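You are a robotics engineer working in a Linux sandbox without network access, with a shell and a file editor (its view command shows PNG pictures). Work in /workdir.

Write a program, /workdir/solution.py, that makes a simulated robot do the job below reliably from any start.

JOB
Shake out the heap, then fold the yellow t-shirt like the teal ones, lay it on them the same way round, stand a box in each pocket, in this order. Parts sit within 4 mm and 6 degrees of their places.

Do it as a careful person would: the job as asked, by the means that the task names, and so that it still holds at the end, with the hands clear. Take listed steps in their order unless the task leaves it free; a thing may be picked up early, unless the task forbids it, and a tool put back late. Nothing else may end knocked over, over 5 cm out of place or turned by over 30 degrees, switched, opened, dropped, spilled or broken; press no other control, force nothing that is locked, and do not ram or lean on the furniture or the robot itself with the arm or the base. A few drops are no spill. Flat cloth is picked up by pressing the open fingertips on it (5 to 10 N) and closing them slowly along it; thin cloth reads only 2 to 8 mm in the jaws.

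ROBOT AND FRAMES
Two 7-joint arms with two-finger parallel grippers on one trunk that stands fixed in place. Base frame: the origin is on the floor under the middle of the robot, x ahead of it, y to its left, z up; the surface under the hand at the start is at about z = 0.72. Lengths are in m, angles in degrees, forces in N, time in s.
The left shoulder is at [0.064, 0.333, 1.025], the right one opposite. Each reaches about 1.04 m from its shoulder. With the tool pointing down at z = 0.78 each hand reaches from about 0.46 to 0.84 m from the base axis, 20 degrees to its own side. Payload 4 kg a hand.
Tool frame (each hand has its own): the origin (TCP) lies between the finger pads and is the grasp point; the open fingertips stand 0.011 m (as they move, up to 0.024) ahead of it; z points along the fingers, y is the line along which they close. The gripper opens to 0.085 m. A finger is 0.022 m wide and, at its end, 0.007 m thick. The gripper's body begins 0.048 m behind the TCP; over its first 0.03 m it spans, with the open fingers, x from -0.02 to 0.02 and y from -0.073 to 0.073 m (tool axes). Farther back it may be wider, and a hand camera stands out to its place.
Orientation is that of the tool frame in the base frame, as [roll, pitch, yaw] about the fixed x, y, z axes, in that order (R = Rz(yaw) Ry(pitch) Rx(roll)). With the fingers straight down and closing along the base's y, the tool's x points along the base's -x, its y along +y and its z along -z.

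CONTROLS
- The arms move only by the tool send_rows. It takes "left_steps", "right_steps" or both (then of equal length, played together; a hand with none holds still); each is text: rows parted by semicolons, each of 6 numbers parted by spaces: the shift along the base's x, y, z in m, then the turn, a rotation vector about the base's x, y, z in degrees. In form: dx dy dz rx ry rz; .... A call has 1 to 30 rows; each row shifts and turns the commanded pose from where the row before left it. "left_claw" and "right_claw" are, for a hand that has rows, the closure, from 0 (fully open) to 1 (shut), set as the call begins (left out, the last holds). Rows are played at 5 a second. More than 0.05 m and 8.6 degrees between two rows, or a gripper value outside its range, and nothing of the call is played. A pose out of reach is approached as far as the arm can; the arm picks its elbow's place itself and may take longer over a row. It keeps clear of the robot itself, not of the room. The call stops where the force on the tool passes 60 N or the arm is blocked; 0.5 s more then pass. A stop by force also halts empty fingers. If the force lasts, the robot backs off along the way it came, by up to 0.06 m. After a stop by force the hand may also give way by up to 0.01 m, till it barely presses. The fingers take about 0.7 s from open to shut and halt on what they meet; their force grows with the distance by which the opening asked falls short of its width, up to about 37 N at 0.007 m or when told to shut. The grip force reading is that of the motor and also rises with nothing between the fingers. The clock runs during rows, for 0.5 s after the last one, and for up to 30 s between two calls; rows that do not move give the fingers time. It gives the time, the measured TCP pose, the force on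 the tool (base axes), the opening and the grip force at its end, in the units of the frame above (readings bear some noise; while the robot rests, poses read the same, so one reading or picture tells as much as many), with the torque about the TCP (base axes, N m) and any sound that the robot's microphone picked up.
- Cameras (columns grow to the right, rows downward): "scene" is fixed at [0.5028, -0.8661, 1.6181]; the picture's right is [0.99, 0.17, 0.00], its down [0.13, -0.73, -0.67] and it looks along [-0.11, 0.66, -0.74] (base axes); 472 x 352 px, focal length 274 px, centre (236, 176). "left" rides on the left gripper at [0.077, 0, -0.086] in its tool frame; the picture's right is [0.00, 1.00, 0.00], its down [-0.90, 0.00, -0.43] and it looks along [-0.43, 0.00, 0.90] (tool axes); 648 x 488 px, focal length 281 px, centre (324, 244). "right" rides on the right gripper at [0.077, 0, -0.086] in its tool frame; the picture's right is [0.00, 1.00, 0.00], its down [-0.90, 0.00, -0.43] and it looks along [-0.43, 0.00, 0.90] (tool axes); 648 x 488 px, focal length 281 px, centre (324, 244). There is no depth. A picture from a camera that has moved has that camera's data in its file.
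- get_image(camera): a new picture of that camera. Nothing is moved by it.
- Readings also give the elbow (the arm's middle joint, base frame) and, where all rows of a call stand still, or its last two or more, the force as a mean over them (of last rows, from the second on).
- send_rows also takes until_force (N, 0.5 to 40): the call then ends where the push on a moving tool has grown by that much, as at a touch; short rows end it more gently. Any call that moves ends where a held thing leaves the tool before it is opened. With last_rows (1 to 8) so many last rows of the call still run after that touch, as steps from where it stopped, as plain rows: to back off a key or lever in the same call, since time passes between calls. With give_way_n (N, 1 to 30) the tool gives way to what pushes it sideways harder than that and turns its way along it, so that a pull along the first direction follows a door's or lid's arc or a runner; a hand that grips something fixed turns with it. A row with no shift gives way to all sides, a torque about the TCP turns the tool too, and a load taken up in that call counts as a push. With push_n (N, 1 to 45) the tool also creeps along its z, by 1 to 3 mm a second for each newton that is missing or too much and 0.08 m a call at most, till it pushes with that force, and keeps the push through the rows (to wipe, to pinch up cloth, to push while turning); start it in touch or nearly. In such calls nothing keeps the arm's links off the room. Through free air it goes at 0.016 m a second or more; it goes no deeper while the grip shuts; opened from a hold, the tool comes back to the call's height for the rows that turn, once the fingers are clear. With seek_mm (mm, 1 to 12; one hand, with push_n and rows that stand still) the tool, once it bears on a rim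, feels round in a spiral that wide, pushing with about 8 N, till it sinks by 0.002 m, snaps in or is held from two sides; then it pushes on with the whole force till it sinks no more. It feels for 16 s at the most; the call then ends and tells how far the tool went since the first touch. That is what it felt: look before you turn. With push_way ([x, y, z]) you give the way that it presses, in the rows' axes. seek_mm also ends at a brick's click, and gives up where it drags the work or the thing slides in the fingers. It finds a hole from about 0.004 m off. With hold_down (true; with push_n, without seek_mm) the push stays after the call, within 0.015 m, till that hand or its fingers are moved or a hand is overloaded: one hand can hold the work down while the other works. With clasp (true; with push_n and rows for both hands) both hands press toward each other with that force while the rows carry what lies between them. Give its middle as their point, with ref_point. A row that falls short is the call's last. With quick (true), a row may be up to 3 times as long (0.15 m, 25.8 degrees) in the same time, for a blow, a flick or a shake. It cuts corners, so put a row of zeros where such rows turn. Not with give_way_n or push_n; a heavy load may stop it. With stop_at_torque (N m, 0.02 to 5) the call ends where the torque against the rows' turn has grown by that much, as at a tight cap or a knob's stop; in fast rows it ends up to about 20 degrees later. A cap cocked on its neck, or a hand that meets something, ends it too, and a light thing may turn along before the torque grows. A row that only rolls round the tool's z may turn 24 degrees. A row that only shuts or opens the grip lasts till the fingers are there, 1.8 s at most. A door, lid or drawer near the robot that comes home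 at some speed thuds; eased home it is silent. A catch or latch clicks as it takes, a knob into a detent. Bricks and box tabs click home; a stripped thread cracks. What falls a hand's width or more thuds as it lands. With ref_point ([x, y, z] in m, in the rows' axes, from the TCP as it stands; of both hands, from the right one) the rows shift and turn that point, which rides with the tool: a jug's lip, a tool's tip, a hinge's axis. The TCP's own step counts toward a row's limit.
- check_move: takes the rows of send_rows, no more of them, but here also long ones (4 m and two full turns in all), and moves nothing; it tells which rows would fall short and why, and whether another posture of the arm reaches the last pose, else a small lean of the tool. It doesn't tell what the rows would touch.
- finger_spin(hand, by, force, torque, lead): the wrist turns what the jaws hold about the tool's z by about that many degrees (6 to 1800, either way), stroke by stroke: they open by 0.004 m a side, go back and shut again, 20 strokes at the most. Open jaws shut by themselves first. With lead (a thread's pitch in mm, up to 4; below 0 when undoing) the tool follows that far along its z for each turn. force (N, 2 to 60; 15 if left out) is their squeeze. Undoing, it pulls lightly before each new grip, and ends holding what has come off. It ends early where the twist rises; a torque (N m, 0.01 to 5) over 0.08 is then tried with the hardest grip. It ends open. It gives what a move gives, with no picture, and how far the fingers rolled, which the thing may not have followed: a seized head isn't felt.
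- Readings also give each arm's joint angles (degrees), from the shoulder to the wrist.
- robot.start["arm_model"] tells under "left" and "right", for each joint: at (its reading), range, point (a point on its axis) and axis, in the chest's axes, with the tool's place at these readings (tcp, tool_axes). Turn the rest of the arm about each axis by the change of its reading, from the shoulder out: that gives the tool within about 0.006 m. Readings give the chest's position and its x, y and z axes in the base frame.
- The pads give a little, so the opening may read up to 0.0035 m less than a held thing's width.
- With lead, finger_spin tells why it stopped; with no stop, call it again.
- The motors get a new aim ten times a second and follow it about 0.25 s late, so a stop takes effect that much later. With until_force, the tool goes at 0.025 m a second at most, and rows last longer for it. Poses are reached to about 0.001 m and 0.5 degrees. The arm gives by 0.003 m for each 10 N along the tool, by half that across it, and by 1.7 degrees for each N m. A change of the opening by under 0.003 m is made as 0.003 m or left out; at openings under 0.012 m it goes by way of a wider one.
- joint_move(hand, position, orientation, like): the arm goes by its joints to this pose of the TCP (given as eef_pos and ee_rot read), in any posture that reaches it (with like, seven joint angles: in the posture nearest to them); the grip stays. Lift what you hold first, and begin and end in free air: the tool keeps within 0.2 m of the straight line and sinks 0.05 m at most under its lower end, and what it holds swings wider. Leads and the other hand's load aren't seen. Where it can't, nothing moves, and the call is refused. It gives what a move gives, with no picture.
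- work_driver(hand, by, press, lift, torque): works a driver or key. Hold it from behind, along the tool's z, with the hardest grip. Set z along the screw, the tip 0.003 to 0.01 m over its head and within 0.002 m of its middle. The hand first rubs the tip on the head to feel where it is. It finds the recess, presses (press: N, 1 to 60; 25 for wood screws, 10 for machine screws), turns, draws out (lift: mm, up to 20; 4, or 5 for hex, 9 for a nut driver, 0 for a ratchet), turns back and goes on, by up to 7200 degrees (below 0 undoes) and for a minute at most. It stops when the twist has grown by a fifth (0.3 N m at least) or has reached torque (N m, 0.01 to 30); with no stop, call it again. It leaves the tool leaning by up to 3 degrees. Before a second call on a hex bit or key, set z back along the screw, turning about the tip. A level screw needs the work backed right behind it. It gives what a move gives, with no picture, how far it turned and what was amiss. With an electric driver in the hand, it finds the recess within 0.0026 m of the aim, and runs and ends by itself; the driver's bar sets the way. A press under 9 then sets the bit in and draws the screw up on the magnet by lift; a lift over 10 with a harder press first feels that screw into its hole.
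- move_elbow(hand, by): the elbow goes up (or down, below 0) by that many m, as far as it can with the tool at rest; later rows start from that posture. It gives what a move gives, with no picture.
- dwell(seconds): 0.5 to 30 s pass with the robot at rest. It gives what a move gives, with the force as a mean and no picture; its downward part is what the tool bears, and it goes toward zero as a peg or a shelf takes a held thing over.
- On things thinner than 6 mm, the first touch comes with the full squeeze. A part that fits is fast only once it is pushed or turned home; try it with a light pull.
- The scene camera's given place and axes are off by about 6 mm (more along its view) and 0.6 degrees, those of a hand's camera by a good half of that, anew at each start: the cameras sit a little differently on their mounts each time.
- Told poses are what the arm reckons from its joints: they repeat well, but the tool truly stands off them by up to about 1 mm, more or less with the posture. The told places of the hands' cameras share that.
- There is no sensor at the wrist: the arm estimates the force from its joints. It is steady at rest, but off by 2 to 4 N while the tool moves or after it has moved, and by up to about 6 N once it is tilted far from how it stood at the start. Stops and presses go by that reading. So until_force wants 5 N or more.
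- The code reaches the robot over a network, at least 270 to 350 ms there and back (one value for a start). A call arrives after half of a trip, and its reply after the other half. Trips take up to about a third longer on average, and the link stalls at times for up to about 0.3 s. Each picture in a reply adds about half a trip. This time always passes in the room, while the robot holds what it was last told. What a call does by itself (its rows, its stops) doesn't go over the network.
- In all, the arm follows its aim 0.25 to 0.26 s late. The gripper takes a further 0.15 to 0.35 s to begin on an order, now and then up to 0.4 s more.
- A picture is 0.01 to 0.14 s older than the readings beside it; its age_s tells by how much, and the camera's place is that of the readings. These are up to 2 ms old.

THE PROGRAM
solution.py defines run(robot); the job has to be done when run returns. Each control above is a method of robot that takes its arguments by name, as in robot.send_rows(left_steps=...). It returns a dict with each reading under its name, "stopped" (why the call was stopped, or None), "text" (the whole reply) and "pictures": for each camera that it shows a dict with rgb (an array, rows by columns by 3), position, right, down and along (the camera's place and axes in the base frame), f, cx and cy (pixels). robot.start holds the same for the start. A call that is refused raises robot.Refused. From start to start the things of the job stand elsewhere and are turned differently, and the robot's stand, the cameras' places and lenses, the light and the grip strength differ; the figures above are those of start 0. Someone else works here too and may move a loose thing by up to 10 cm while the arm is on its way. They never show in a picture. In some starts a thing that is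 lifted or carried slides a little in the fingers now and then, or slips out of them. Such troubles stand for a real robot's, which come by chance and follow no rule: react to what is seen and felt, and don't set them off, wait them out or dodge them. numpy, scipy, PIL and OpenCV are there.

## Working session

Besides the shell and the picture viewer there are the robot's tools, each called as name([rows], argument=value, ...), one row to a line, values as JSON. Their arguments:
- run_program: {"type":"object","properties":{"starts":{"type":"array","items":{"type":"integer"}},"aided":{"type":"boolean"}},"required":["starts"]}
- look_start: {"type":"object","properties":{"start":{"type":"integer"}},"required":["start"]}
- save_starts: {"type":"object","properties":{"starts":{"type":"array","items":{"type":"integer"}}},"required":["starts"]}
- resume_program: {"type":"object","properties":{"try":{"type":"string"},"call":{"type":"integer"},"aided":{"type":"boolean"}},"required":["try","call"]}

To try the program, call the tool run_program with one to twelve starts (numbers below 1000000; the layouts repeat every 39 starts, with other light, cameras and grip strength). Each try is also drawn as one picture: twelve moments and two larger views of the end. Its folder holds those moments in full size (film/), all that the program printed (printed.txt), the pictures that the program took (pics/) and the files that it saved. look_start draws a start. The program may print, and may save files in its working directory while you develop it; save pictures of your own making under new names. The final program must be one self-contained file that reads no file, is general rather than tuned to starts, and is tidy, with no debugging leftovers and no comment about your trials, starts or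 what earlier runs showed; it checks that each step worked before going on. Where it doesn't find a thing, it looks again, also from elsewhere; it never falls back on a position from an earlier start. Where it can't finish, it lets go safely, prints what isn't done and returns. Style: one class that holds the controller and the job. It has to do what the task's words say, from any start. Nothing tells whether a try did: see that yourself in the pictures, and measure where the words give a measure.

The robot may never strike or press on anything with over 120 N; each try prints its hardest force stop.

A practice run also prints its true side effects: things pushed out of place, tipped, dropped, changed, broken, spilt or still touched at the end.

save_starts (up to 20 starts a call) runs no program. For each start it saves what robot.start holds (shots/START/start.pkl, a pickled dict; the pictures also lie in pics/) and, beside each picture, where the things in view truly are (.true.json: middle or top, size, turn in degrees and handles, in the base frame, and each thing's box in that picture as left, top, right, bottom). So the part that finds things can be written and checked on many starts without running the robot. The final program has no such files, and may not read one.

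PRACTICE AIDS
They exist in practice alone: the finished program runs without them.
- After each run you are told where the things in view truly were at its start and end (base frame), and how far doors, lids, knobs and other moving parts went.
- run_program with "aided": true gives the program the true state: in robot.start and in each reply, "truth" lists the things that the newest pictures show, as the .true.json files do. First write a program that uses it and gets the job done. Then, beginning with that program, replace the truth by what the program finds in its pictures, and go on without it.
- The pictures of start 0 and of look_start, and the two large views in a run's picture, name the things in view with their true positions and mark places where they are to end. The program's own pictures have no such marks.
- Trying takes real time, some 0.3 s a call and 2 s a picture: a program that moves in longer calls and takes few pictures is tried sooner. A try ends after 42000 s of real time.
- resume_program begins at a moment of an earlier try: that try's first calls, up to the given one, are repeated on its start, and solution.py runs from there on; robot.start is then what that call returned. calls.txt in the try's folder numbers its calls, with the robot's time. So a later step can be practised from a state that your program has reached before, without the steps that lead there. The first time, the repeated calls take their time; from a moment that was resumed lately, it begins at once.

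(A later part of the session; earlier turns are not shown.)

run_program(starts=[14,6,7,26,2,11,21,27,32,24,25,31], aided=true)

```text
start 14: the program ran to its end; ended at 583 s after 197 calls; force stops 0; side effects: none; picture: runs/025_start14/film.png
truly, at the start (base frame, m): yellow t-shirt middle [0.763, 0.504, 0.752], its own corners (two of the hem, then the upper outer ends) [[0.784, 0.427, 0.721], [0.762, 0.496, 0.721], [0.849, 0.573, 0.721], [0.7, 0.434, 0.721]], the middle of its top edge [0.768, 0.591, 0.725], 21% lying open; wafer cube box middle [0.346, -0.555, 0.757], turned 138.0 degrees; wafer cube box middle [0.418, -0.533, 0.757], turned -78.0 degrees; wafer cube box middle [0.554, -0.573, 0.757], turned -93.0 degrees; wafer cube box middle [0.576, -0.494, 0.757], turned 90.0 degrees; wafer cube box middle [0.638, -0.525, 0.757], turned -90.0 degrees; cubes board middle [0.5, -0.525, 0.723], turned -90.0 degrees; folded teal t-shirt middle [0.567, -0.328, 0.755], turned -90.0 degrees; prize tray middle [0.51, -0.33, 0.733], turned -90.0 degrees; folded teal t-shirt middle [0.57, -0.332, 0.734], turned -90.0 degrees
truly, at the end (base frame, m): yellow t-shirt middle [0.444, 0.01, 0.733], its own corners (two of the hem, then the upper outer ends) [[0.524, 0.016, 0.729], [0.521, -0.045, 0.729], [0.464, 0.036, 0.748], [0.455, 0.036, 0.731]], the middle of its top edge [0.553, 0.009, 0.731], 26% lying open; wafer cube box middle [0.346, -0.555, 0.757], turned 138.0 degrees; wafer cube box middle [0.418, -0.533, 0.757], turned -78.0 degrees; wafer cube box middle [0.554, -0.573, 0.757], turned -93.0 degrees; wafer cube box middle [0.576, -0.494, 0.757], turned 90.0 degrees; wafer cube box middle [0.638, -0.525, 0.757],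 turned -90.0 degrees; barcode reader power key middle [0.38, 0.512, 0.763], slid to -0.0 (shut 0.0, open 0.002); barcode reader clear key middle [0.366, 0.488, 0.763], slid to -0.0 (shut 0.0, open 0.002); barcode reader middle [0.39, 0.49, 0.742], turned -30.0 degrees; folded teal t-shirt middle [0.567, -0.328, 0.755], turned -90.0 degrees; prize tray middle [0.51, -0.33, 0.733], turned -90.0 degrees; orange wafer pack middle [0.402, 0.688, 0.752], turned 3.0 degrees; folded teal t-shirt middle [0.57, -0.332, 0.734], turned -90.0 degrees; chocolate wafer pack middle [0.4, 0.69, 0.731], turned -2.0 degrees; near empty carton flap middle [0.829, -0.235, 1.004], turned to 212.0 degrees (shut 0.0, open 190.0); strawberry wafer pack middle [0.57, 0.635, 0.731], turned -86.0 degrees
truly, parts that move: near empty carton flap turns from 0 (shut) to 190 (open) degrees: 212 at the start, 212 to 212 on the way, 212 at the end; barcode reader clear key slides from 0 (shut) to 2 (open) mm: -0 at the start, -0 to -0 on the way, -0 at the end; barcode reader power key slides from 0 (shut) to 2 (open) mm: -0 at the start, -0 to -0 on the way, -0 at the end

start 6: the program ran to its end; ended at 437 s after 144 calls; force stops 0; side effects: none; picture: runs/025_start6/film.png
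truly, at the start (base frame, m): yellow t-shirt middle [0.674, 0.443, 0.752], its own corners (two of the hem, then the upper outer ends) [[0.704, 0.369, 0.721], [0.673, 0.435, 0.721], [0.752, 0.521, 0.721], [0.619, 0.366, 0.721]], the middle of its top edge [0.67, 0.53, 0.725], 21% lying open; wafer cube box middle [0.258, -0.601, 0.757], turned 153.0 degrees; wafer cube box middle [0.339, -0.578, 0.757], turned 79.0 degrees; wafer cube box middle [0.408, -0.596, 0.757], turned -90.0 degrees; wafer cube box middle [0.478, -0.634, 0.757], turned -107.0 degrees; wafer cube box middle [0.54, -0.601, 0.757], turned -92.0 degrees; strawberry wafer multipack middle [0.751, -0.606, 0.977], turned 87.0 degrees; pandan wafer multipack middle [0.751, -0.609, 0.889], turned 87.0 degrees; cubes board middle [0.402, -0.596, 0.723], turned -92.0 degrees; folded teal t-shirt middle [0.467, -0.378, 0.755], turned -90.0 degrees; strawberry wafer multipack middle [0.817, -0.608, 0.977], turned 87.0 degrees; folded teal t-shirt middle [0.47, -0.382, 0.734], turned -90.0 degrees; near empty carton flap middle [0.729, -0.285, 1.004], turned to 212.0 degrees (shut 0.0, open 190.0); pandan wafer multipack middle [0.738, -0.82, 0.889], turned 87.0 degrees; prize tray middle [0.41, -0.38, 0.733], turned -90.0 degrees; strawberry wafer multipack middle [0.883, -0.614, 0.977], turned 87.0 degrees
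truly, at the end (base frame, m): yellow t-shirt middle [0.459, 0.092, 0.732], its own corners (two of the hem, then the upper outer ends) [[0.49, -0.136, 0.722], [0.357, 0.014, 0.721], [0.474, 0.211, 0.77], [0.3, 0.006, 0.722]], the middle of its top edge [0.482, 0.138, 0.746], 36% lying open; wafer cube box middle [0.258, -0.601, 0.757], turned 153.0 degrees; wafer cube box middle [0.339, -0.578, 0.757], turned 79.0 degrees; wafer cube box middle [0.408, -0.596, 0.757], turned -90.0 degrees; wafer cube box middle [0.478, -0.634, 0.757], turned -107.0 degrees; wafer cube box middle [0.54, -0.601, 0.757], turned -92.0 degrees; folded teal t-shirt middle [0.467, -0.378, 0.755], turned -90.0 degrees; barcode reader power key middle [0.28, 0.462, 0.763], slid to -0.0 (shut 0.0, open 0.002); barcode reader clear key middle [0.266, 0.438, 0.763], slid to -0.0 (shut 0.0, open 0.002); prize tray middle [0.41, -0.38, 0.733], turned -90.0 degrees; strawberry wafer pack middle [0.47, 0.585, 0.731], turned -86.0 degrees; folded teal t-shirt middle [0.47, -0.382, 0.734], turned -90.0 degrees; barcode reader middle [0.29, 0.44, 0.742], turned -30.0 degrees; orange wafer pack middle [0.302, 0.638, 0.752], turned 3.0 degrees; near empty carton flap middle [0.729, -0.285, 1.004], turned to 212.0 degrees (shut 0.0, open 190.0); chocolate wafer pack middle [0.3, 0.64, 0.731], turned -2.0 degrees
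truly, parts that move: near empty carton flap turns from 0 (shut) to 190 (open) degrees: 212 at the start, 212 to 212 on the way, 212 at the end; barcode reader clear key slides from 0 (shut) to 2 (open) mm: -0 at the start, -0 to -0 on the way, -0 at the end; barcode reader power key slides from 0 (shut) to 2 (open) mm: -0 at the start, -0 to -0 on the way, -0 at the end

start 7: the program ran to its end; ended at 391 s after 131 calls; force stops 0; side effects: none; picture: runs/025_start7/film.png
truly, at the start (base frame, m): yellow t-shirt middle [0.708, 0.423, 0.752], its own corners (two of the hem, then the upper outer ends) [[0.705, 0.343, 0.721], [0.704, 0.416, 0.721], [0.811, 0.463, 0.721], [0.626, 0.375, 0.721]], the middle of its top edge [0.739, 0.504, 0.725], 20% lying open; wafer cube box middle [0.27, -0.57, 0.756], turned -13.0 degrees; wafer cube box middle [0.358, -0.609, 0.757], turned 75.0 degrees; wafer cube box middle [0.536, -0.608, 0.757], turned 72.0 degrees; wafer cube box middle [0.44, -0.68, 0.737], turned -170.0 degrees; wafer cube box middle [0.635, -0.583, 0.755], turned 21.0 degrees; cubes board middle [0.45, -0.575, 0.723], turned -90.0 degrees; folded teal t-shirt middle [0.517, -0.378, 0.755], turned -90.0 degrees; folded teal t-shirt middle [0.52, -0.382, 0.734], turned -90.0 degrees; prize tray middle [0.46, -0.38, 0.733], turned -90.0 degrees; strawberry wafer multipack middle [0.801, -0.606, 0.977], turned 87.0 degrees; pandan wafer multipack middle [0.801, -0.609, 0.889], turned 87.0 degrees; left full carton flap middle [0.534, -0.905, 1.122], turned to 243.0 degrees (shut 0.0, open 190.0); near empty carton flap middle [0.779, -0.285, 1.004], turned to 212.0 degrees (shut 0.0, open 190.0); strawberry wafer multipack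 middle [0.867, -0.608, 0.977], turned 87.0 degrees; strawberry wafer multipack middle [0.867, -0.615, 0.889], turned 87.0 degrees
truly, at the end (base frame, m): yellow t-shirt middle [0.524, 0.06, 0.726], its own corners (two of the hem, then the upper outer ends) [[0.321, -0.108, 0.724], [0.317, 0.175, 0.722], [0.594, 0.221, 0.721], [0.583, -0.127, 0.721]], the middle of its top edge [0.717, 0.06, 0.722], 87% lying open; wafer cube box middle [0.27, -0.57, 0.756], turned -13.0 degrees; wafer cube box middle [0.358, -0.609, 0.757], turned 75.0 degrees; wafer cube box middle [0.536, -0.608, 0.757], turned 72.0 degrees; wafer cube box middle [0.44, -0.68, 0.737], turned -170.0 degrees; wafer cube box middle [0.635, -0.583, 0.755], turned 21.0 degrees; barcode reader power key middle [0.33, 0.462, 0.763], slid to -0.0 (shut 0.0, open 0.002); barcode reader clear key middle [0.316, 0.438, 0.763], slid to -0.0 (shut 0.0, open 0.002); folded teal t-shirt middle [0.517, -0.378, 0.755], turned -90.0 degrees; barcode reader middle [0.34, 0.44, 0.742], turned -30.0 degrees; prize tray middle [0.46, -0.38, 0.733], turned -90.0 degrees; folded teal t-shirt middle [0.52, -0.382, 0.734], turned -90.0 degrees; orange wafer pack middle [0.352, 0.638, 0.752], turned 3.0 degrees; strawberry wafer pack middle [0.52, 0.585, 0.731], turned -86.0 degrees; near empty carton flap middle [0.779, -0.285, 1.004], turned to 212.0 degrees (shut 0.0, open 190.0); chocolate wafer pack middle [0.35, 0.64, 0.731], turned -2.0 degrees
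truly, parts that move: left full carton flap turns from 0 (shut) to 190 (open) degrees: 243 at the start, 243 to 243 on the way, 243 at the end; near empty carton flap turns from 0 (shut) to 190 (open) degrees: 212 at the start, 212 to 212 on the way, 212 at the end; barcode reader clear key slides from 0 (shut) to 2 (open) mm: -0 at the start, -0 to -0 on the way, -0 at the end; barcode reader power key slides from 0 (shut) to 2 (open) mm: -0 at the start, -0 to -0 on the way, -0 at the end

start 26: the program ran to its end; ended at 646 s after 222 calls; force stops 0; side effects: none; picture: runs/025_start26/film.png
truly, at the start (base frame, m): yellow t-shirt middle [0.778, 0.414, 0.752], its own corners (two of the hem, then the upper outer ends) [[0.761, 0.337, 0.721], [0.773, 0.409, 0.721], [0.886, 0.435, 0.721], [0.689, 0.382, 0.721]], the middle of its top edge [0.823, 0.489, 0.725], 21% lying open; wafer cube box middle [0.316, -0.547, 0.755], turned 131.0 degrees; wafer cube box middle [0.441, -0.633, 0.756], turned -67.0 degrees; wafer cube box middle [0.506, -0.575, 0.757], turned -88.0 degrees; wafer cube box middle [0.573, -0.638, 0.755], turned 84.0 degrees; wafer cube box middle [0.66, -0.623, 0.757], turned -45.0 degrees; prize tray middle [0.51, -0.38, 0.733], turned -90.0 degrees; cubes board middle [0.5, -0.575, 0.723], turned -90.0 degrees; folded teal t-shirt middle [0.567, -0.378, 0.755], turned -90.0 degrees; folded teal t-shirt middle [0.57, -0.382, 0.734], turned -90.0 degrees; near empty carton flap middle [0.829, -0.285, 1.004], turned to 212.0 degrees (shut 0.0, open 190.0)
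truly, at the end (base frame, m): yellow t-shirt middle [0.506, 0.074, 0.729], its own corners (two of the hem, then the upper outer ends) [[0.36, -0.077, 0.726], [0.322, 0.222, 0.731], [0.554, 0.318, 0.733], [0.547, -0.166, 0.728]], the middle of its top edge [0.532, 0.082, 0.726], 64% lying open; wafer cube box middle [0.316, -0.547, 0.755], turned 131.0 degrees; wafer cube box middle [0.441, -0.633, 0.756], turned -67.0 degrees; wafer cube box middle [0.506, -0.575, 0.757], turned -88.0 degrees; wafer cube box middle [0.573, -0.638, 0.755], turned 84.0 degrees; wafer cube box middle [0.66, -0.623, 0.757], turned -45.0 degrees; barcode reader power key middle [0.38, 0.462, 0.763], slid to -0.0 (shut 0.0, open 0.002); barcode reader clear key middle [0.366, 0.438, 0.763], slid to -0.0 (shut 0.0, open 0.002); barcode reader middle [0.39, 0.44, 0.742], turned -30.0 degrees; folded teal t-shirt middle [0.564, -0.377, 0.755], turned -91.0 degrees; prize tray middle [0.51, -0.38, 0.733], turned -90.0 degrees; orange wafer pack middle [0.402, 0.638, 0.752], turned 3.0 degrees; folded teal t-shirt middle [0.568, -0.381, 0.734], turned -91.0 degrees; chocolate wafer pack middle [0.4, 0.64, 0.731], turned -2.0 degrees; near empty carton flap middle [0.829, -0.285, 1.004], turned to 212.0 degrees (shut 0.0, open 190.0); strawberry wafer pack middle [0.57, 0.585, 0.731], turned -86.0 degrees
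truly, parts that move: near empty carton flap turns from 0 (shut) to 190 (open) degrees: 212 at the start, 212 to 212 on the way, 212 at the end; barcode reader clear key slides from 0 (shut) to 2 (open) mm: -0 at the start, -0 to -0 on the way, -0 at the end; barcode reader power key slides from 0 (shut) to 2 (open) mm: -0 at the start, -0 to -0 on the way, -0 at the end; cardboard liner flap turns from 0 (shut) to 93 (open) degrees: 93 at the start, 93 to 93 on the way, 93 at the end

start 2: the program ran to its end; ended at 741 s after 249 calls; force stops 0; side effects: none; picture: runs/025_start2/film.png
truly, at the start (base frame, m): yellow t-shirt middle [0.695, 0.763, 0.752], its own corners (two of the hem, then the upper outer ends) [[0.69, 0.684, 0.721], [0.691, 0.757, 0.721], [0.799, 0.801, 0.721], [0.612, 0.717, 0.721]], the middle of its top edge [0.728, 0.844, 0.725], 20% lying open; wafer cube box middle [0.316, -0.285, 0.757], turned 94.0 degrees; wafer cube box middle [0.409, -0.278, 0.757], turned -93.0 degrees; wafer cube box middle [0.475, -0.282, 0.757], turned -91.0 degrees; wafer cube box middle [0.541, -0.286, 0.757], turned -95.0 degrees; wafer cube box middle [0.607, -0.289, 0.757], turned -93.0 degrees; folded teal t-shirt middle [0.517, -0.078, 0.755], turned -90.0 degrees; folded teal t-shirt middle [0.52, -0.082, 0.734], turned -90.0 degrees; cubes board middle [0.469, -0.282, 0.723], turned -93.0 degrees; prize tray middle [0.46, -0.08, 0.733], turned -90.0 degrees; strawberry wafer multipack middle [0.801, -0.306, 0.977], turned 87.0 degrees; near empty carton flap middle [0.779, 0.016, 1.004], turned to 212.0 degrees (shut 0.0, open 190.0); pandan wafer multipack middle [0.801, -0.308, 0.889], turned 87.0 degrees; strawberry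 wafer multipack middle [0.867, -0.308, 0.977], turned 87.0 degrees; left full carton flap middle [0.534, -0.605, 1.122], turned to 243.0 degrees (shut 0.0, open 190.0); cardboard liner flap middle [0.942, -0.199, 0.94], turned to 93.0 degrees (shut 0.0, open 93.0)
truly, at the end (base frame, m): yellow t-shirt middle [0.491, 0.322, 0.727], its own corners (two of the hem, then the upper outer ends) [[0.295, 0.171, 0.722], [0.321, 0.484, 0.732], [0.566, 0.525, 0.747], [0.539, 0.088, 0.721]], the middle of its top edge [0.47, 0.316, 0.726], 65% lying open; wafer cube box middle [0.316, -0.285, 0.757], turned 94.0 degrees; wafer cube box middle [0.409, -0.278, 0.757], turned -93.0 degrees; wafer cube box middle [0.475, -0.282, 0.757], turned -91.0 degrees; wafer cube box middle [0.541, -0.286, 0.757], turned -95.0 degrees; wafer cube box middle [0.607, -0.289, 0.757], turned -93.0 degrees; barcode reader power key middle [0.33, 0.762, 0.763], slid to -0.0 (shut 0.0, open 0.002); barcode reader clear key middle [0.316, 0.738, 0.763], slid to -0.0 (shut 0.0, open 0.002); folded teal t-shirt middle [0.517, -0.078, 0.755], turned -90.0 degrees; barcode reader middle [0.34, 0.74, 0.742], turned -30.0 degrees; prize tray middle [0.46, -0.08, 0.733], turned -90.0 degrees; folded teal t-shirt middle [0.52, -0.082, 0.734], turned -90.0 degrees; near empty carton flap middle [0.779, 0.016, 1.004], turned to 212.0 degrees (shut 0.0, open 190.0); orange wafer pack middle [0.352, 0.938, 0.752], turned 3.0 degrees; strawberry wafer pack middle [0.52, 0.885, 0.731], turned -86.0 degrees; chocolate wafer pack middle [0.35, 0.94, 0.731], turned -2.0 degrees
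truly, parts that move: near empty carton flap turns from 0 (shut) to 190 (open) degrees: 212 at the start, 212 to 212 on the way, 212 at the end; left full carton flap turns from 0 (shut) to 190 (open) degrees: 243 at the start, 243 to 243 on the way, 243 at the end; cardboard liner flap turns from 0 (shut) to 93 (open) degrees: 93 at the start, 93 to 93 on the way, 93 at the end; barcode reader clear key slides from 0 (shut) to 2 (open) mm: -0 at the start, -0 to -0 on the way, -0 at the end; barcode reader power key slides from 0 (shut) to 2 (open) mm: -0 at the start, -0 to -0 on the way, -0 at the end

start 11: the program ran to its end; ended at 398 s after 137 calls; force stops 0; side effects: none; picture: runs/025_start11/film.png
truly, at the start (base frame, m): yellow t-shirt middle [0.854, 0.601, 0.752], its own corners (two of the hem, then the upper outer ends) [[0.856, 0.522, 0.721], [0.85, 0.594, 0.721], [0.954, 0.648, 0.721], [0.775, 0.548, 0.721]], the middle of its top edge [0.879, 0.685, 0.725], 21% lying open; wafer cube box middle [0.45, -0.428, 0.757], turned -94.0 degrees; wafer cube box middle [0.527, -0.402, 0.757], turned -114.0 degrees; wafer cube box middle [0.529, -0.476, 0.757], turned 155.0 degrees; wafer cube box middle [0.648, -0.435, 0.757], turned -94.0 degrees; wafer cube box middle [0.741, -0.414, 0.757], turned -111.0 degrees; prize tray middle [0.61, -0.23, 0.733], turned -90.0 degrees; folded teal t-shirt middle [0.667, -0.229, 0.755], turned -90.0 degrees; cubes board middle [0.576, -0.433, 0.723], turned -92.0 degrees; folded teal t-shirt middle [0.67, -0.232, 0.734], turned -90.0 degrees; near empty carton flap middle [0.929, -0.135, 1.004], turned to 212.0 degrees (shut 0.0, open 190.0)
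truly, at the end (base frame, m): yellow t-shirt middle [0.621, 0.179, 0.735], its own corners (two of the hem, then the upper outer ends) [[0.685, 0.21, 0.724], [0.611, 0.031, 0.722], [0.568, -0.014, 0.727], [0.633, 0.438, 0.721]], the middle of its top edge [0.604, 0.202, 0.736], 40% lying open; wafer cube box middle [0.45, -0.428, 0.757], turned -94.0 degrees; wafer cube box middle [0.527, -0.402, 0.757], turned -114.0 degrees; wafer cube box middle [0.529, -0.476, 0.757], turned 155.0 degrees; wafer cube box middle [0.648, -0.435, 0.757], turned -94.0 degrees; wafer cube box middle [0.741, -0.414, 0.757], turned -111.0 degrees; barcode reader clear key middle [0.466, 0.588, 0.763], slid to -0.0 (shut 0.0, open 0.002); barcode reader power key middle [0.48, 0.612, 0.763], slid to -0.0 (shut 0.0, open 0.002); folded teal t-shirt middle [0.667, -0.229, 0.755], turned -90.0 degrees; barcode reader middle [0.49, 0.59, 0.742], turned -30.0 degrees; prize tray middle [0.61, -0.23, 0.733], turned -90.0 degrees; folded teal t-shirt middle [0.67, -0.232, 0.734], turned -90.0 degrees; orange wafer pack middle [0.502, 0.788, 0.752], turned 3.0 degrees; near empty carton flap middle [0.929, -0.135, 1.004], turned to 212.0 degrees (shut 0.0, open 190.0); chocolate wafer pack middle [0.5, 0.79, 0.731], turned -2.0 degrees; cubes board middle [0.576, -0.433, 0.723], turned -92.0 degrees
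truly, parts that move: near empty carton flap turns from 0 (shut) to 190 (open) degrees: 212 at the start, 212 to 212 on the way, 212 at the end; barcode reader clear key slides from 0 (shut) to 2 (open) mm: -0 at the start, -0 to -0 on the way, -0 at the end; barcode reader power key slides from 0 (shut) to 2 (open) mm: -0 at the start, -0 to -0 on the way, -0 at the end

start 21: the program ran to its end; ended at 686 s after 239 calls; force stops 0; side effects: none; picture: runs/025_start21/film.png
truly, at the start (base frame, m): yellow t-shirt middle [0.704, 0.183, 0.752], its own corners (two of the hem, then the upper outer ends) [[0.716, 0.104, 0.721], [0.701, 0.176, 0.721], [0.797, 0.242, 0.721], [0.632, 0.121, 0.721]], the middle of its top edge [0.718, 0.269, 0.725], 21% lying open; wafer cube box middle [0.324, -0.775, 0.757], turned -92.0 degrees; wafer cube box middle [0.307, -0.88, 0.737], turned -3.0 degrees; wafer cube box middle [0.456, -0.804, 0.757], turned -74.0 degrees; wafer cube box middle [0.522, -0.775, 0.757], turned -92.0 degrees; wafer cube box middle [0.381, -0.782, 0.757], turned -114.0 degrees; cubes board middle [0.45, -0.775, 0.723], turned -90.0 degrees; prize tray middle [0.46, -0.58, 0.733], turned -90.0 degrees; folded teal t-shirt middle [0.517, -0.578, 0.755], turned -90.0 degrees; folded teal t-shirt middle [0.52, -0.582, 0.734], turned -90.0 degrees
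truly, at the end (base frame, m): yellow t-shirt middle [0.518, -0.13, 0.725], its own corners (two of the hem, then the upper outer ends) [[0.311, -0.291, 0.722], [0.298, 0.01, 0.734], [0.598, 0.036, 0.721], [0.602, -0.29, 0.721]], the middle of its top edge [0.711, -0.126, 0.722], 90% lying open; wafer cube box middle [0.324, -0.775, 0.757], turned -92.0 degrees; wafer cube box middle [0.307, -0.88, 0.737], turned -3.0 degrees; wafer cube box middle [0.456, -0.804, 0.757], turned -74.0 degrees; wafer cube box middle [0.522, -0.775, 0.757], turned -92.0 degrees; wafer cube box middle [0.381, -0.782, 0.757], turned -114.0 degrees; barcode reader power key middle [0.33, 0.262, 0.763], slid to -0.0 (shut 0.0, open 0.002); barcode reader clear key middle [0.316, 0.238, 0.763], slid to -0.0 (shut 0.0, open 0.002); folded teal t-shirt middle [0.517, -0.578, 0.755], turned -90.0 degrees; barcode reader middle [0.34, 0.24, 0.742], turned -30.0 degrees; prize tray middle [0.46, -0.58, 0.733], turned -90.0 degrees; orange wafer pack middle [0.352, 0.438, 0.752], turned 3.0 degrees; folded teal t-shirt middle [0.52, -0.582, 0.734], turned -90.0 degrees; strawberry wafer pack middle [0.52, 0.385, 0.731], turned -86.0 degrees; chocolate wafer pack middle [0.35, 0.44, 0.731], turned -2.0 degrees; near empty carton flap middle [0.779, -0.485, 1.004], turned to 212.0 degrees (shut 0.0, open 190.0)
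truly, parts that move: barcode reader power key slides from 0 (shut) to 2 (open) mm: -0 at the start, -0 to -0 on the way, -0 at the end; barcode reader clear key slides from 0 (shut) to 2 (open) mm: -0 at the start, -0 to -0 on the way, -0 at the end; near empty carton flap turns from 0 (shut) to 190 (open) degrees: 212 at the start, 212 to 212 on the way, 212 at the end

start 27: the program ran to its end; ended at 393 s after 136 calls; force stops 0; side effects: none; picture: runs/025_start27/film.png
truly, at the start (base frame, m): yellow t-shirt middle [0.74, 0.522, 0.752], its own corners (two of the hem, then the upper outer ends) [[0.748, 0.443, 0.721], [0.737, 0.516, 0.721], [0.836, 0.577, 0.721], [0.665, 0.464, 0.721]], the middle of its top edge [0.758, 0.608, 0.725], 21% lying open; wafer cube box middle [0.373, -0.514, 0.757], turned 22.0 degrees; wafer cube box middle [0.447, -0.506, 0.757], turned 69.0 degrees; wafer cube box middle [0.514, -0.494, 0.757], turned -20.0 degrees; wafer cube box middle [0.571, -0.503, 0.757], turned -99.0 degrees; wafer cube box middle [0.563, -0.57, 0.754], turned 179.0 degrees; cubes board middle [0.499, -0.494, 0.723], turned -97.0 degrees; folded teal t-shirt middle [0.567, -0.278, 0.755], turned -90.0 degrees; prize tray middle [0.51, -0.28, 0.733], turned -90.0 degrees; folded teal t-shirt middle [0.57, -0.282, 0.734], turned -90.0 degrees; strawberry wafer multipack middle [0.851, -0.506, 0.977], turned 87.0 degrees; pandan wafer multipack middle [0.851, -0.508, 0.889], turned 87.0 degrees; near empty carton flap middle [0.829, -0.184, 1.004], turned to 212.0 degrees (shut 0.0, open 190.0)
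truly, at the end (base frame, m): yellow t-shirt middle [0.562, 0.163, 0.725], its own corners (two of the hem, then the upper outer ends) [[0.351, 0.006, 0.722], [0.364, 0.31, 0.722], [0.674, 0.393, 0.728], [0.624, -0.069, 0.721]], the middle of its top edge [0.745, 0.152, 0.722], 91% lying open; wafer cube box middle [0.373, -0.514, 0.757], turned 22.0 degrees; wafer cube box middle [0.447, -0.506, 0.757], turned 69.0 degrees; wafer cube box middle [0.514, -0.494, 0.757], turned -20.0 degrees; wafer cube box middle [0.571, -0.503, 0.757], turned -99.0 degrees; wafer cube box middle [0.563, -0.57, 0.754], turned 179.0 degrees; barcode reader power key middle [0.38, 0.562, 0.763], slid to -0.0 (shut 0.0, open 0.002); barcode reader clear key middle [0.366, 0.538, 0.763], slid to -0.0 (shut 0.0, open 0.002); barcode reader middle [0.39, 0.54, 0.742], turned -30.0 degrees; folded teal t-shirt middle [0.567, -0.278, 0.755], turned -90.0 degrees; prize tray middle [0.51, -0.28, 0.733], turned -90.0 degrees; orange wafer pack middle [0.402, 0.738, 0.752], turned 3.0 degrees; folded teal t-shirt middle [0.57, -0.282, 0.734], turned -90.0 degrees; chocolate wafer pack middle [0.4, 0.74, 0.731], turned -2.0 degrees; near empty carton flap middle [0.829, -0.184, 1.004], turned to 212.0 degrees (shut 0.0, open 190.0); strawberry wafer pack middle [0.57, 0.685, 0.731], turned -86.0 degrees
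truly, parts that move: near empty carton flap turns from 0 (shut) to 190 (open) degrees: 212 at the start, 212 to 212 on the way, 212 at the end; barcode reader clear key slides from 0 (shut) to 2 (open) mm: -0 at the start, -0 to -0 on the way, -0 at the end; barcode reader power key slides from 0 (shut) to 2 (open) mm: -0 at the start, -0 to -0 on the way, -0 at the end

start 32: the program ran to its end; ended at 468 s after 164 calls; force stops 0; side effects: none; picture: runs/025_start32/film.png
truly, at the start (base frame, m): yellow t-shirt middle [0.791, 0.664, 0.752], its own corners (two of the hem, then the upper outer ends) [[0.791, 0.585, 0.721], [0.787, 0.658, 0.721], [0.892, 0.708, 0.721], [0.711, 0.614, 0.721]], the middle of its top edge [0.819, 0.747, 0.725], 21% lying open; wafer cube box middle [0.47, -0.366, 0.757], turned 96.0 degrees; wafer cube box middle [0.479, -0.43, 0.757], turned -4.0 degrees; wafer cube box middle [0.546, -0.383, 0.757], turned -87.0 degrees; wafer cube box middle [0.619, -0.405, 0.757], turned -178.0 degrees; wafer cube box middle [0.718, -0.364, 0.756], turned -148.0 degrees; prize tray middle [0.56, -0.18, 0.733], turned -90.0 degrees; cubes board middle [0.54, -0.383, 0.723], turned -89.0 degrees; folded teal t-shirt middle [0.617, -0.178, 0.755], turned -90.0 degrees; folded teal t-shirt middle [0.62, -0.182, 0.734], turned -90.0 degrees; left full carton flap middle [0.634, -0.705, 1.122], turned to 243.0 degrees (shut 0.0, open 190.0)
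truly, at the end (base frame, m): yellow t-shirt middle [0.59, 0.235, 0.725], its own corners (two of the hem, then the upper outer ends) [[0.382, 0.074, 0.722], [0.374, 0.397, 0.728], [0.676, 0.413, 0.721], [0.672, 0.074, 0.721]], the middle of its top edge [0.779, 0.236, 0.722], 91% lying open; wafer cube box middle [0.47, -0.366, 0.757], turned 96.0 degrees; wafer cube box middle [0.479, -0.43, 0.757], turned -4.0 degrees; wafer cube box middle [0.546, -0.383, 0.757], turned -87.0 degrees; wafer cube box middle [0.619, -0.405, 0.757], turned -178.0 degrees; wafer cube box middle [0.718, -0.364, 0.756], turned -148.0 degrees; barcode reader clear key middle [0.416, 0.638, 0.763], slid to -0.0 (shut 0.0, open 0.002); barcode reader power key middle [0.43, 0.662, 0.763], slid to -0.0 (shut 0.0, open 0.002); barcode reader middle [0.44, 0.64, 0.742], turned -30.0 degrees; folded teal t-shirt middle [0.617, -0.178, 0.755], turned -90.0 degrees; prize tray middle [0.56, -0.18, 0.733], turned -90.0 degrees; folded teal t-shirt middle [0.62, -0.182, 0.734], turned -90.0 degrees; near empty carton flap middle [0.877, -0.117, 1.004], turned to 212.0 degrees (shut 0.0, open 190.0); orange wafer pack middle [0.452, 0.838, 0.752], turned 3.0 degrees; chocolate wafer pack middle [0.45, 0.84, 0.731], turned -2.0 degrees; cubes board middle [0.54, -0.383, 0.723], turned -89.0 degrees
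truly, parts that move: left full carton flap turns from 0 (shut) to 190 (open) degrees: 243 at the start, 243 to 243 on the way, 243 at the end; near empty carton flap turns from 0 (shut) to 190 (open) degrees: 212 at the start, 212 to 212 on the way, 212 at the end; barcode reader power key slides from 0 (shut) to 2 (open) mm: -0 at the start, -0 to -0 on the way, -0 at the end; barcode reader clear key slides from 0 (shut) to 2 (open) mm: -0 at the start, -0 to -0 on the way, -0 at the end

start 24: the program ran to its end; ended at 413 s after 138 calls; force stops 0; side effects: none; picture: runs/025_start24/film.png
truly, at the start (base frame, m): yellow t-shirt middle [0.799, 0.408, 0.752], its own corners (two of the hem, then the upper outer ends) [[0.806, 0.328, 0.721], [0.796, 0.401, 0.721], [0.896, 0.46, 0.721], [0.723, 0.35, 0.721]], the middle of its top edge [0.819, 0.493, 0.725], 21% lying open; wafer cube box middle [0.413, -0.679, 0.737], turned 178.0 degrees; wafer cube box middle [0.544, -0.675, 0.737], turned 177.0 degrees; wafer cube box middle [0.556, -0.563, 0.757], turned -133.0 degrees; wafer cube box middle [0.622, -0.575, 0.757], turned -92.0 degrees; wafer cube box middle [0.694, -0.611, 0.757], turned -60.0 degrees; prize tray middle [0.56, -0.38, 0.733], turned -90.0 degrees; folded teal t-shirt middle [0.617, -0.378, 0.755], turned -90.0 degrees; cubes board middle [0.55, -0.575, 0.723], turned -90.0 degrees; folded teal t-shirt middle [0.62, -0.382, 0.734], turned -90.0 degrees
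truly, at the end (base frame, m): yellow t-shirt middle [0.592, 0.062, 0.726], its own corners (two of the hem, then the upper outer ends) [[0.369, -0.095, 0.722], [0.39, 0.215, 0.721], [0.663, 0.246, 0.721], [0.665, -0.095, 0.721]], the middle of its top edge [0.777, 0.063, 0.722], 87% lying open; wafer cube box middle [0.413, -0.679, 0.737], turned 178.0 degrees; wafer cube box middle [0.544, -0.675, 0.737], turned 177.0 degrees; wafer cube box middle [0.556, -0.563, 0.757], turned -133.0 degrees; wafer cube box middle [0.622, -0.575, 0.757], turned -92.0 degrees; wafer cube box middle [0.694, -0.611, 0.757], turned -60.0 degrees; barcode reader power key middle [0.43, 0.462, 0.763], slid to -0.0 (shut 0.0, open 0.002); barcode reader clear key middle [0.416, 0.438, 0.763], slid to -0.0 (shut 0.0, open 0.002); barcode reader middle [0.44, 0.44, 0.742], turned -30.0 degrees; folded teal t-shirt middle [0.617, -0.378, 0.755], turned -90.0 degrees; prize tray middle [0.56, -0.38, 0.733], turned -90.0 degrees; orange wafer pack middle [0.452, 0.638, 0.752], turned 3.0 degrees; folded teal t-shirt middle [0.62, -0.382, 0.734], turned -90.0 degrees; chocolate wafer pack middle [0.45, 0.64, 0.731], turned -2.0 degrees; near empty carton flap middle [0.879, -0.284, 1.004], turned to 212.0 degrees (shut 0.0, open 190.0); strawberry wafer pack middle [0.62, 0.585, 0.731], turned -86.0 degrees
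truly, parts that move: barcode reader clear key slides from 0 (shut) to 2 (open) mm: -0 at the start, -0 to -0 on the way, -0 at the end; near empty carton flap turns from 0 (shut) to 190 (open) degrees: 212 at the start, 212 to 212 on the way, 212 at the end; barcode reader power key slides from 0 (shut) to 2 (open) mm: -0 at the start, -0 to -0 on the way, -0 at the end

start 25: the program ran to its end; ended at 595 s after 207 calls; force stops 0; side effects: none; picture: runs/025_start25/film.png
truly, at the start (base frame, m): yellow t-shirt middle [0.751, 0.5, 0.752], its own corners (two of the hem, then the upper outer ends) [[0.741, 0.422, 0.721], [0.746, 0.494, 0.721], [0.856, 0.531, 0.721], [0.665, 0.46, 0.721]], the middle of its top edge [0.788, 0.579, 0.725], 21% lying open; wafer cube box middle [0.353, -0.501, 0.757], turned -39.0 degrees; wafer cube box middle [0.42, -0.57, 0.757], turned 135.0 degrees; wafer cube box middle [0.654, -0.52, 0.757], turned 174.0 degrees; wafer cube box middle [0.559, -0.535, 0.757], turned -96.0 degrees; wafer cube box middle [0.63, -0.585, 0.757], turned 77.0 degrees; cubes board middle [0.487, -0.531, 0.723], turned -94.0 degrees; prize tray middle [0.51, -0.33, 0.733], turned -90.0 degrees; folded teal t-shirt middle [0.567, -0.328, 0.755], turned -90.0 degrees; folded teal t-shirt middle [0.57, -0.332, 0.734], turned -90.0 degrees; strawberry wafer multipack middle [0.851, -0.556, 0.977], turned 87.0 degrees
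truly, at the end (base frame, m): yellow t-shirt middle [0.495, 0.122, 0.727], its own corners (two of the hem, then the upper outer ends) [[0.298, -0.038, 0.722], [0.307, 0.279, 0.731], [0.555, 0.349, 0.743], [0.555, -0.094, 0.724]], the middle of its top edge [0.493, 0.124, 0.726], 68% lying open; wafer cube box middle [0.353, -0.501, 0.757], turned -39.0 degrees; wafer cube box middle [0.42, -0.57, 0.757], turned 135.0 degrees; wafer cube box middle [0.654, -0.52, 0.757], turned 174.0 degrees; wafer cube box middle [0.559, -0.535, 0.757], turned -96.0 degrees; wafer cube box middle [0.63, -0.585, 0.757], turned 77.0 degrees; barcode reader power key middle [0.38, 0.512, 0.763], slid to -0.0 (shut 0.0, open 0.002); barcode reader clear key middle [0.366, 0.488, 0.763], slid to -0.0 (shut 0.0, open 0.002); barcode reader middle [0.39, 0.49, 0.742], turned -30.0 degrees; folded teal t-shirt middle [0.567, -0.328, 0.755], turned -90.0 degrees; prize tray middle [0.51, -0.33, 0.733], turned -90.0 degrees; orange wafer pack middle [0.402, 0.688, 0.752], turned 3.0 degrees; folded teal t-shirt middle [0.57, -0.332, 0.734], turned -90.0 degrees; chocolate wafer pack middle [0.4, 0.69, 0.731], turned -2.0 degrees; near empty carton flap middle [0.829, -0.235, 1.004], turned to 212.0 degrees (shut 0.0, open 190.0); strawberry wafer pack middle [0.57, 0.635, 0.731], turned -86.0 degrees
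truly, parts that move: near empty carton flap turns from 0 (shut) to 190 (open) degrees: 212 at the start, 212 to 212 on the way, 212 at the end; barcode reader clear key slides from 0 (shut) to 2 (open) mm: -0 at the start, -0 to -0 on the way, -0 at the end; barcode reader power key slides from 0 (shut) to 2 (open) mm: -0 at the start, -0 to -0 on the way, -0 at the end

start 31: the program ran to its end; ended at 638 s after 216 calls; force stops 0; side effects: none; picture: runs/025_start31/film.png
truly, at the start (base frame, m): yellow t-shirt middle [0.692, 0.436, 0.752], its own corners (two of the hem, then the upper outer ends) [[0.703, 0.357, 0.721], [0.689, 0.429, 0.721], [0.785, 0.494, 0.721], [0.62, 0.374, 0.721]], the middle of its top edge [0.707, 0.522, 0.725], 20% lying open; wafer cube box middle [0.561, -0.554, 0.757], turned -103.0 degrees; wafer cube box middle [0.345, -0.546, 0.757], turned 21.0 degrees; wafer cube box middle [0.237, -0.558, 0.757], turned -6.0 degrees; wafer cube box middle [0.416, -0.621, 0.757], turned 19.0 degrees; wafer cube box middle [0.573, -0.622, 0.757], turned 166.0 degrees; strawberry wafer multipack middle [0.751, -0.606, 0.977], turned 87.0 degrees; cubes board middle [0.405, -0.578, 0.723], turned -91.0 degrees; pandan wafer multipack middle [0.751, -0.609, 0.889], turned 87.0 degrees; folded teal t-shirt middle [0.467, -0.378, 0.755], turned -90.0 degrees; strawberry wafer multipack middle [0.817, -0.608, 0.977], turned 87.0 degrees; folded teal t-shirt middle [0.47, -0.382, 0.734], turned -90.0 degrees; pandan wafer multipack middle [0.738, -0.82, 0.889], turned 87.0 degrees; prize tray middle [0.41, -0.38, 0.733], turned -90.0 degrees; near empty carton flap middle [0.729, -0.285, 1.004], turned to 212.0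 degrees (shut 0.0, open 190.0); strawberry wafer multipack middle [0.883, -0.614, 0.977], turned 87.0 degrees
truly, at the end (base frame, m): yellow t-shirt middle [0.428, 0.089, 0.737], its own corners (two of the hem, then the upper outer ends) [[0.52, -0.058, 0.729], [0.401, -0.039, 0.722], [0.362, 0.195, 0.721], [0.348, 0.192, 0.729]], the middle of its top edge [0.496, 0.203, 0.726], 32% lying open; wafer cube box middle [0.561, -0.554, 0.757], turned -103.0 degrees; wafer cube box middle [0.345, -0.546, 0.757], turned 21.0 degrees; wafer cube box middle [0.237, -0.558, 0.757], turned -6.0 degrees; wafer cube box middle [0.416, -0.621, 0.757], turned 19.0 degrees; wafer cube box middle [0.573, -0.622, 0.757], turned 166.0 degrees; folded teal t-shirt middle [0.467, -0.378, 0.755], turned -90.0 degrees; barcode reader power key middle [0.28, 0.462, 0.763], slid to -0.0 (shut 0.0, open 0.002); barcode reader clear key middle [0.266, 0.438, 0.763], slid to -0.0 (shut 0.0, open 0.002); prize tray middle [0.41, -0.38, 0.733], turned -90.0 degrees; strawberry wafer pack middle [0.47, 0.585, 0.731], turned -86.0 degrees; folded teal t-shirt middle [0.47, -0.382, 0.734], turned -90.0 degrees; barcode reader middle [0.29, 0.44, 0.742], turned -30.0 degrees; orange wafer pack middle [0.302, 0.638, 0.752], turned 3.0 degrees; near empty carton flap middle [0.729, -0.285, 1.004], turned to 212.0 degrees (shut 0.0, open 190.0); chocolate wafer pack middle [0.3, 0.64, 0.731], turned -2.0 degrees
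truly, parts that move: near empty carton flap turns from 0 (shut) to 190 (open) degrees: 212 at the start, 212 to 212 on the way, 212 at the end; barcode reader clear key slides from 0 (shut) to 2 (open) mm: -0 at the start, -0 to -0 on the way, -0 at the end; barcode reader power key slides from 0 (shut) to 2 (open) mm: -0 at the start, -0 to -0 on the way, -0 at the end
```

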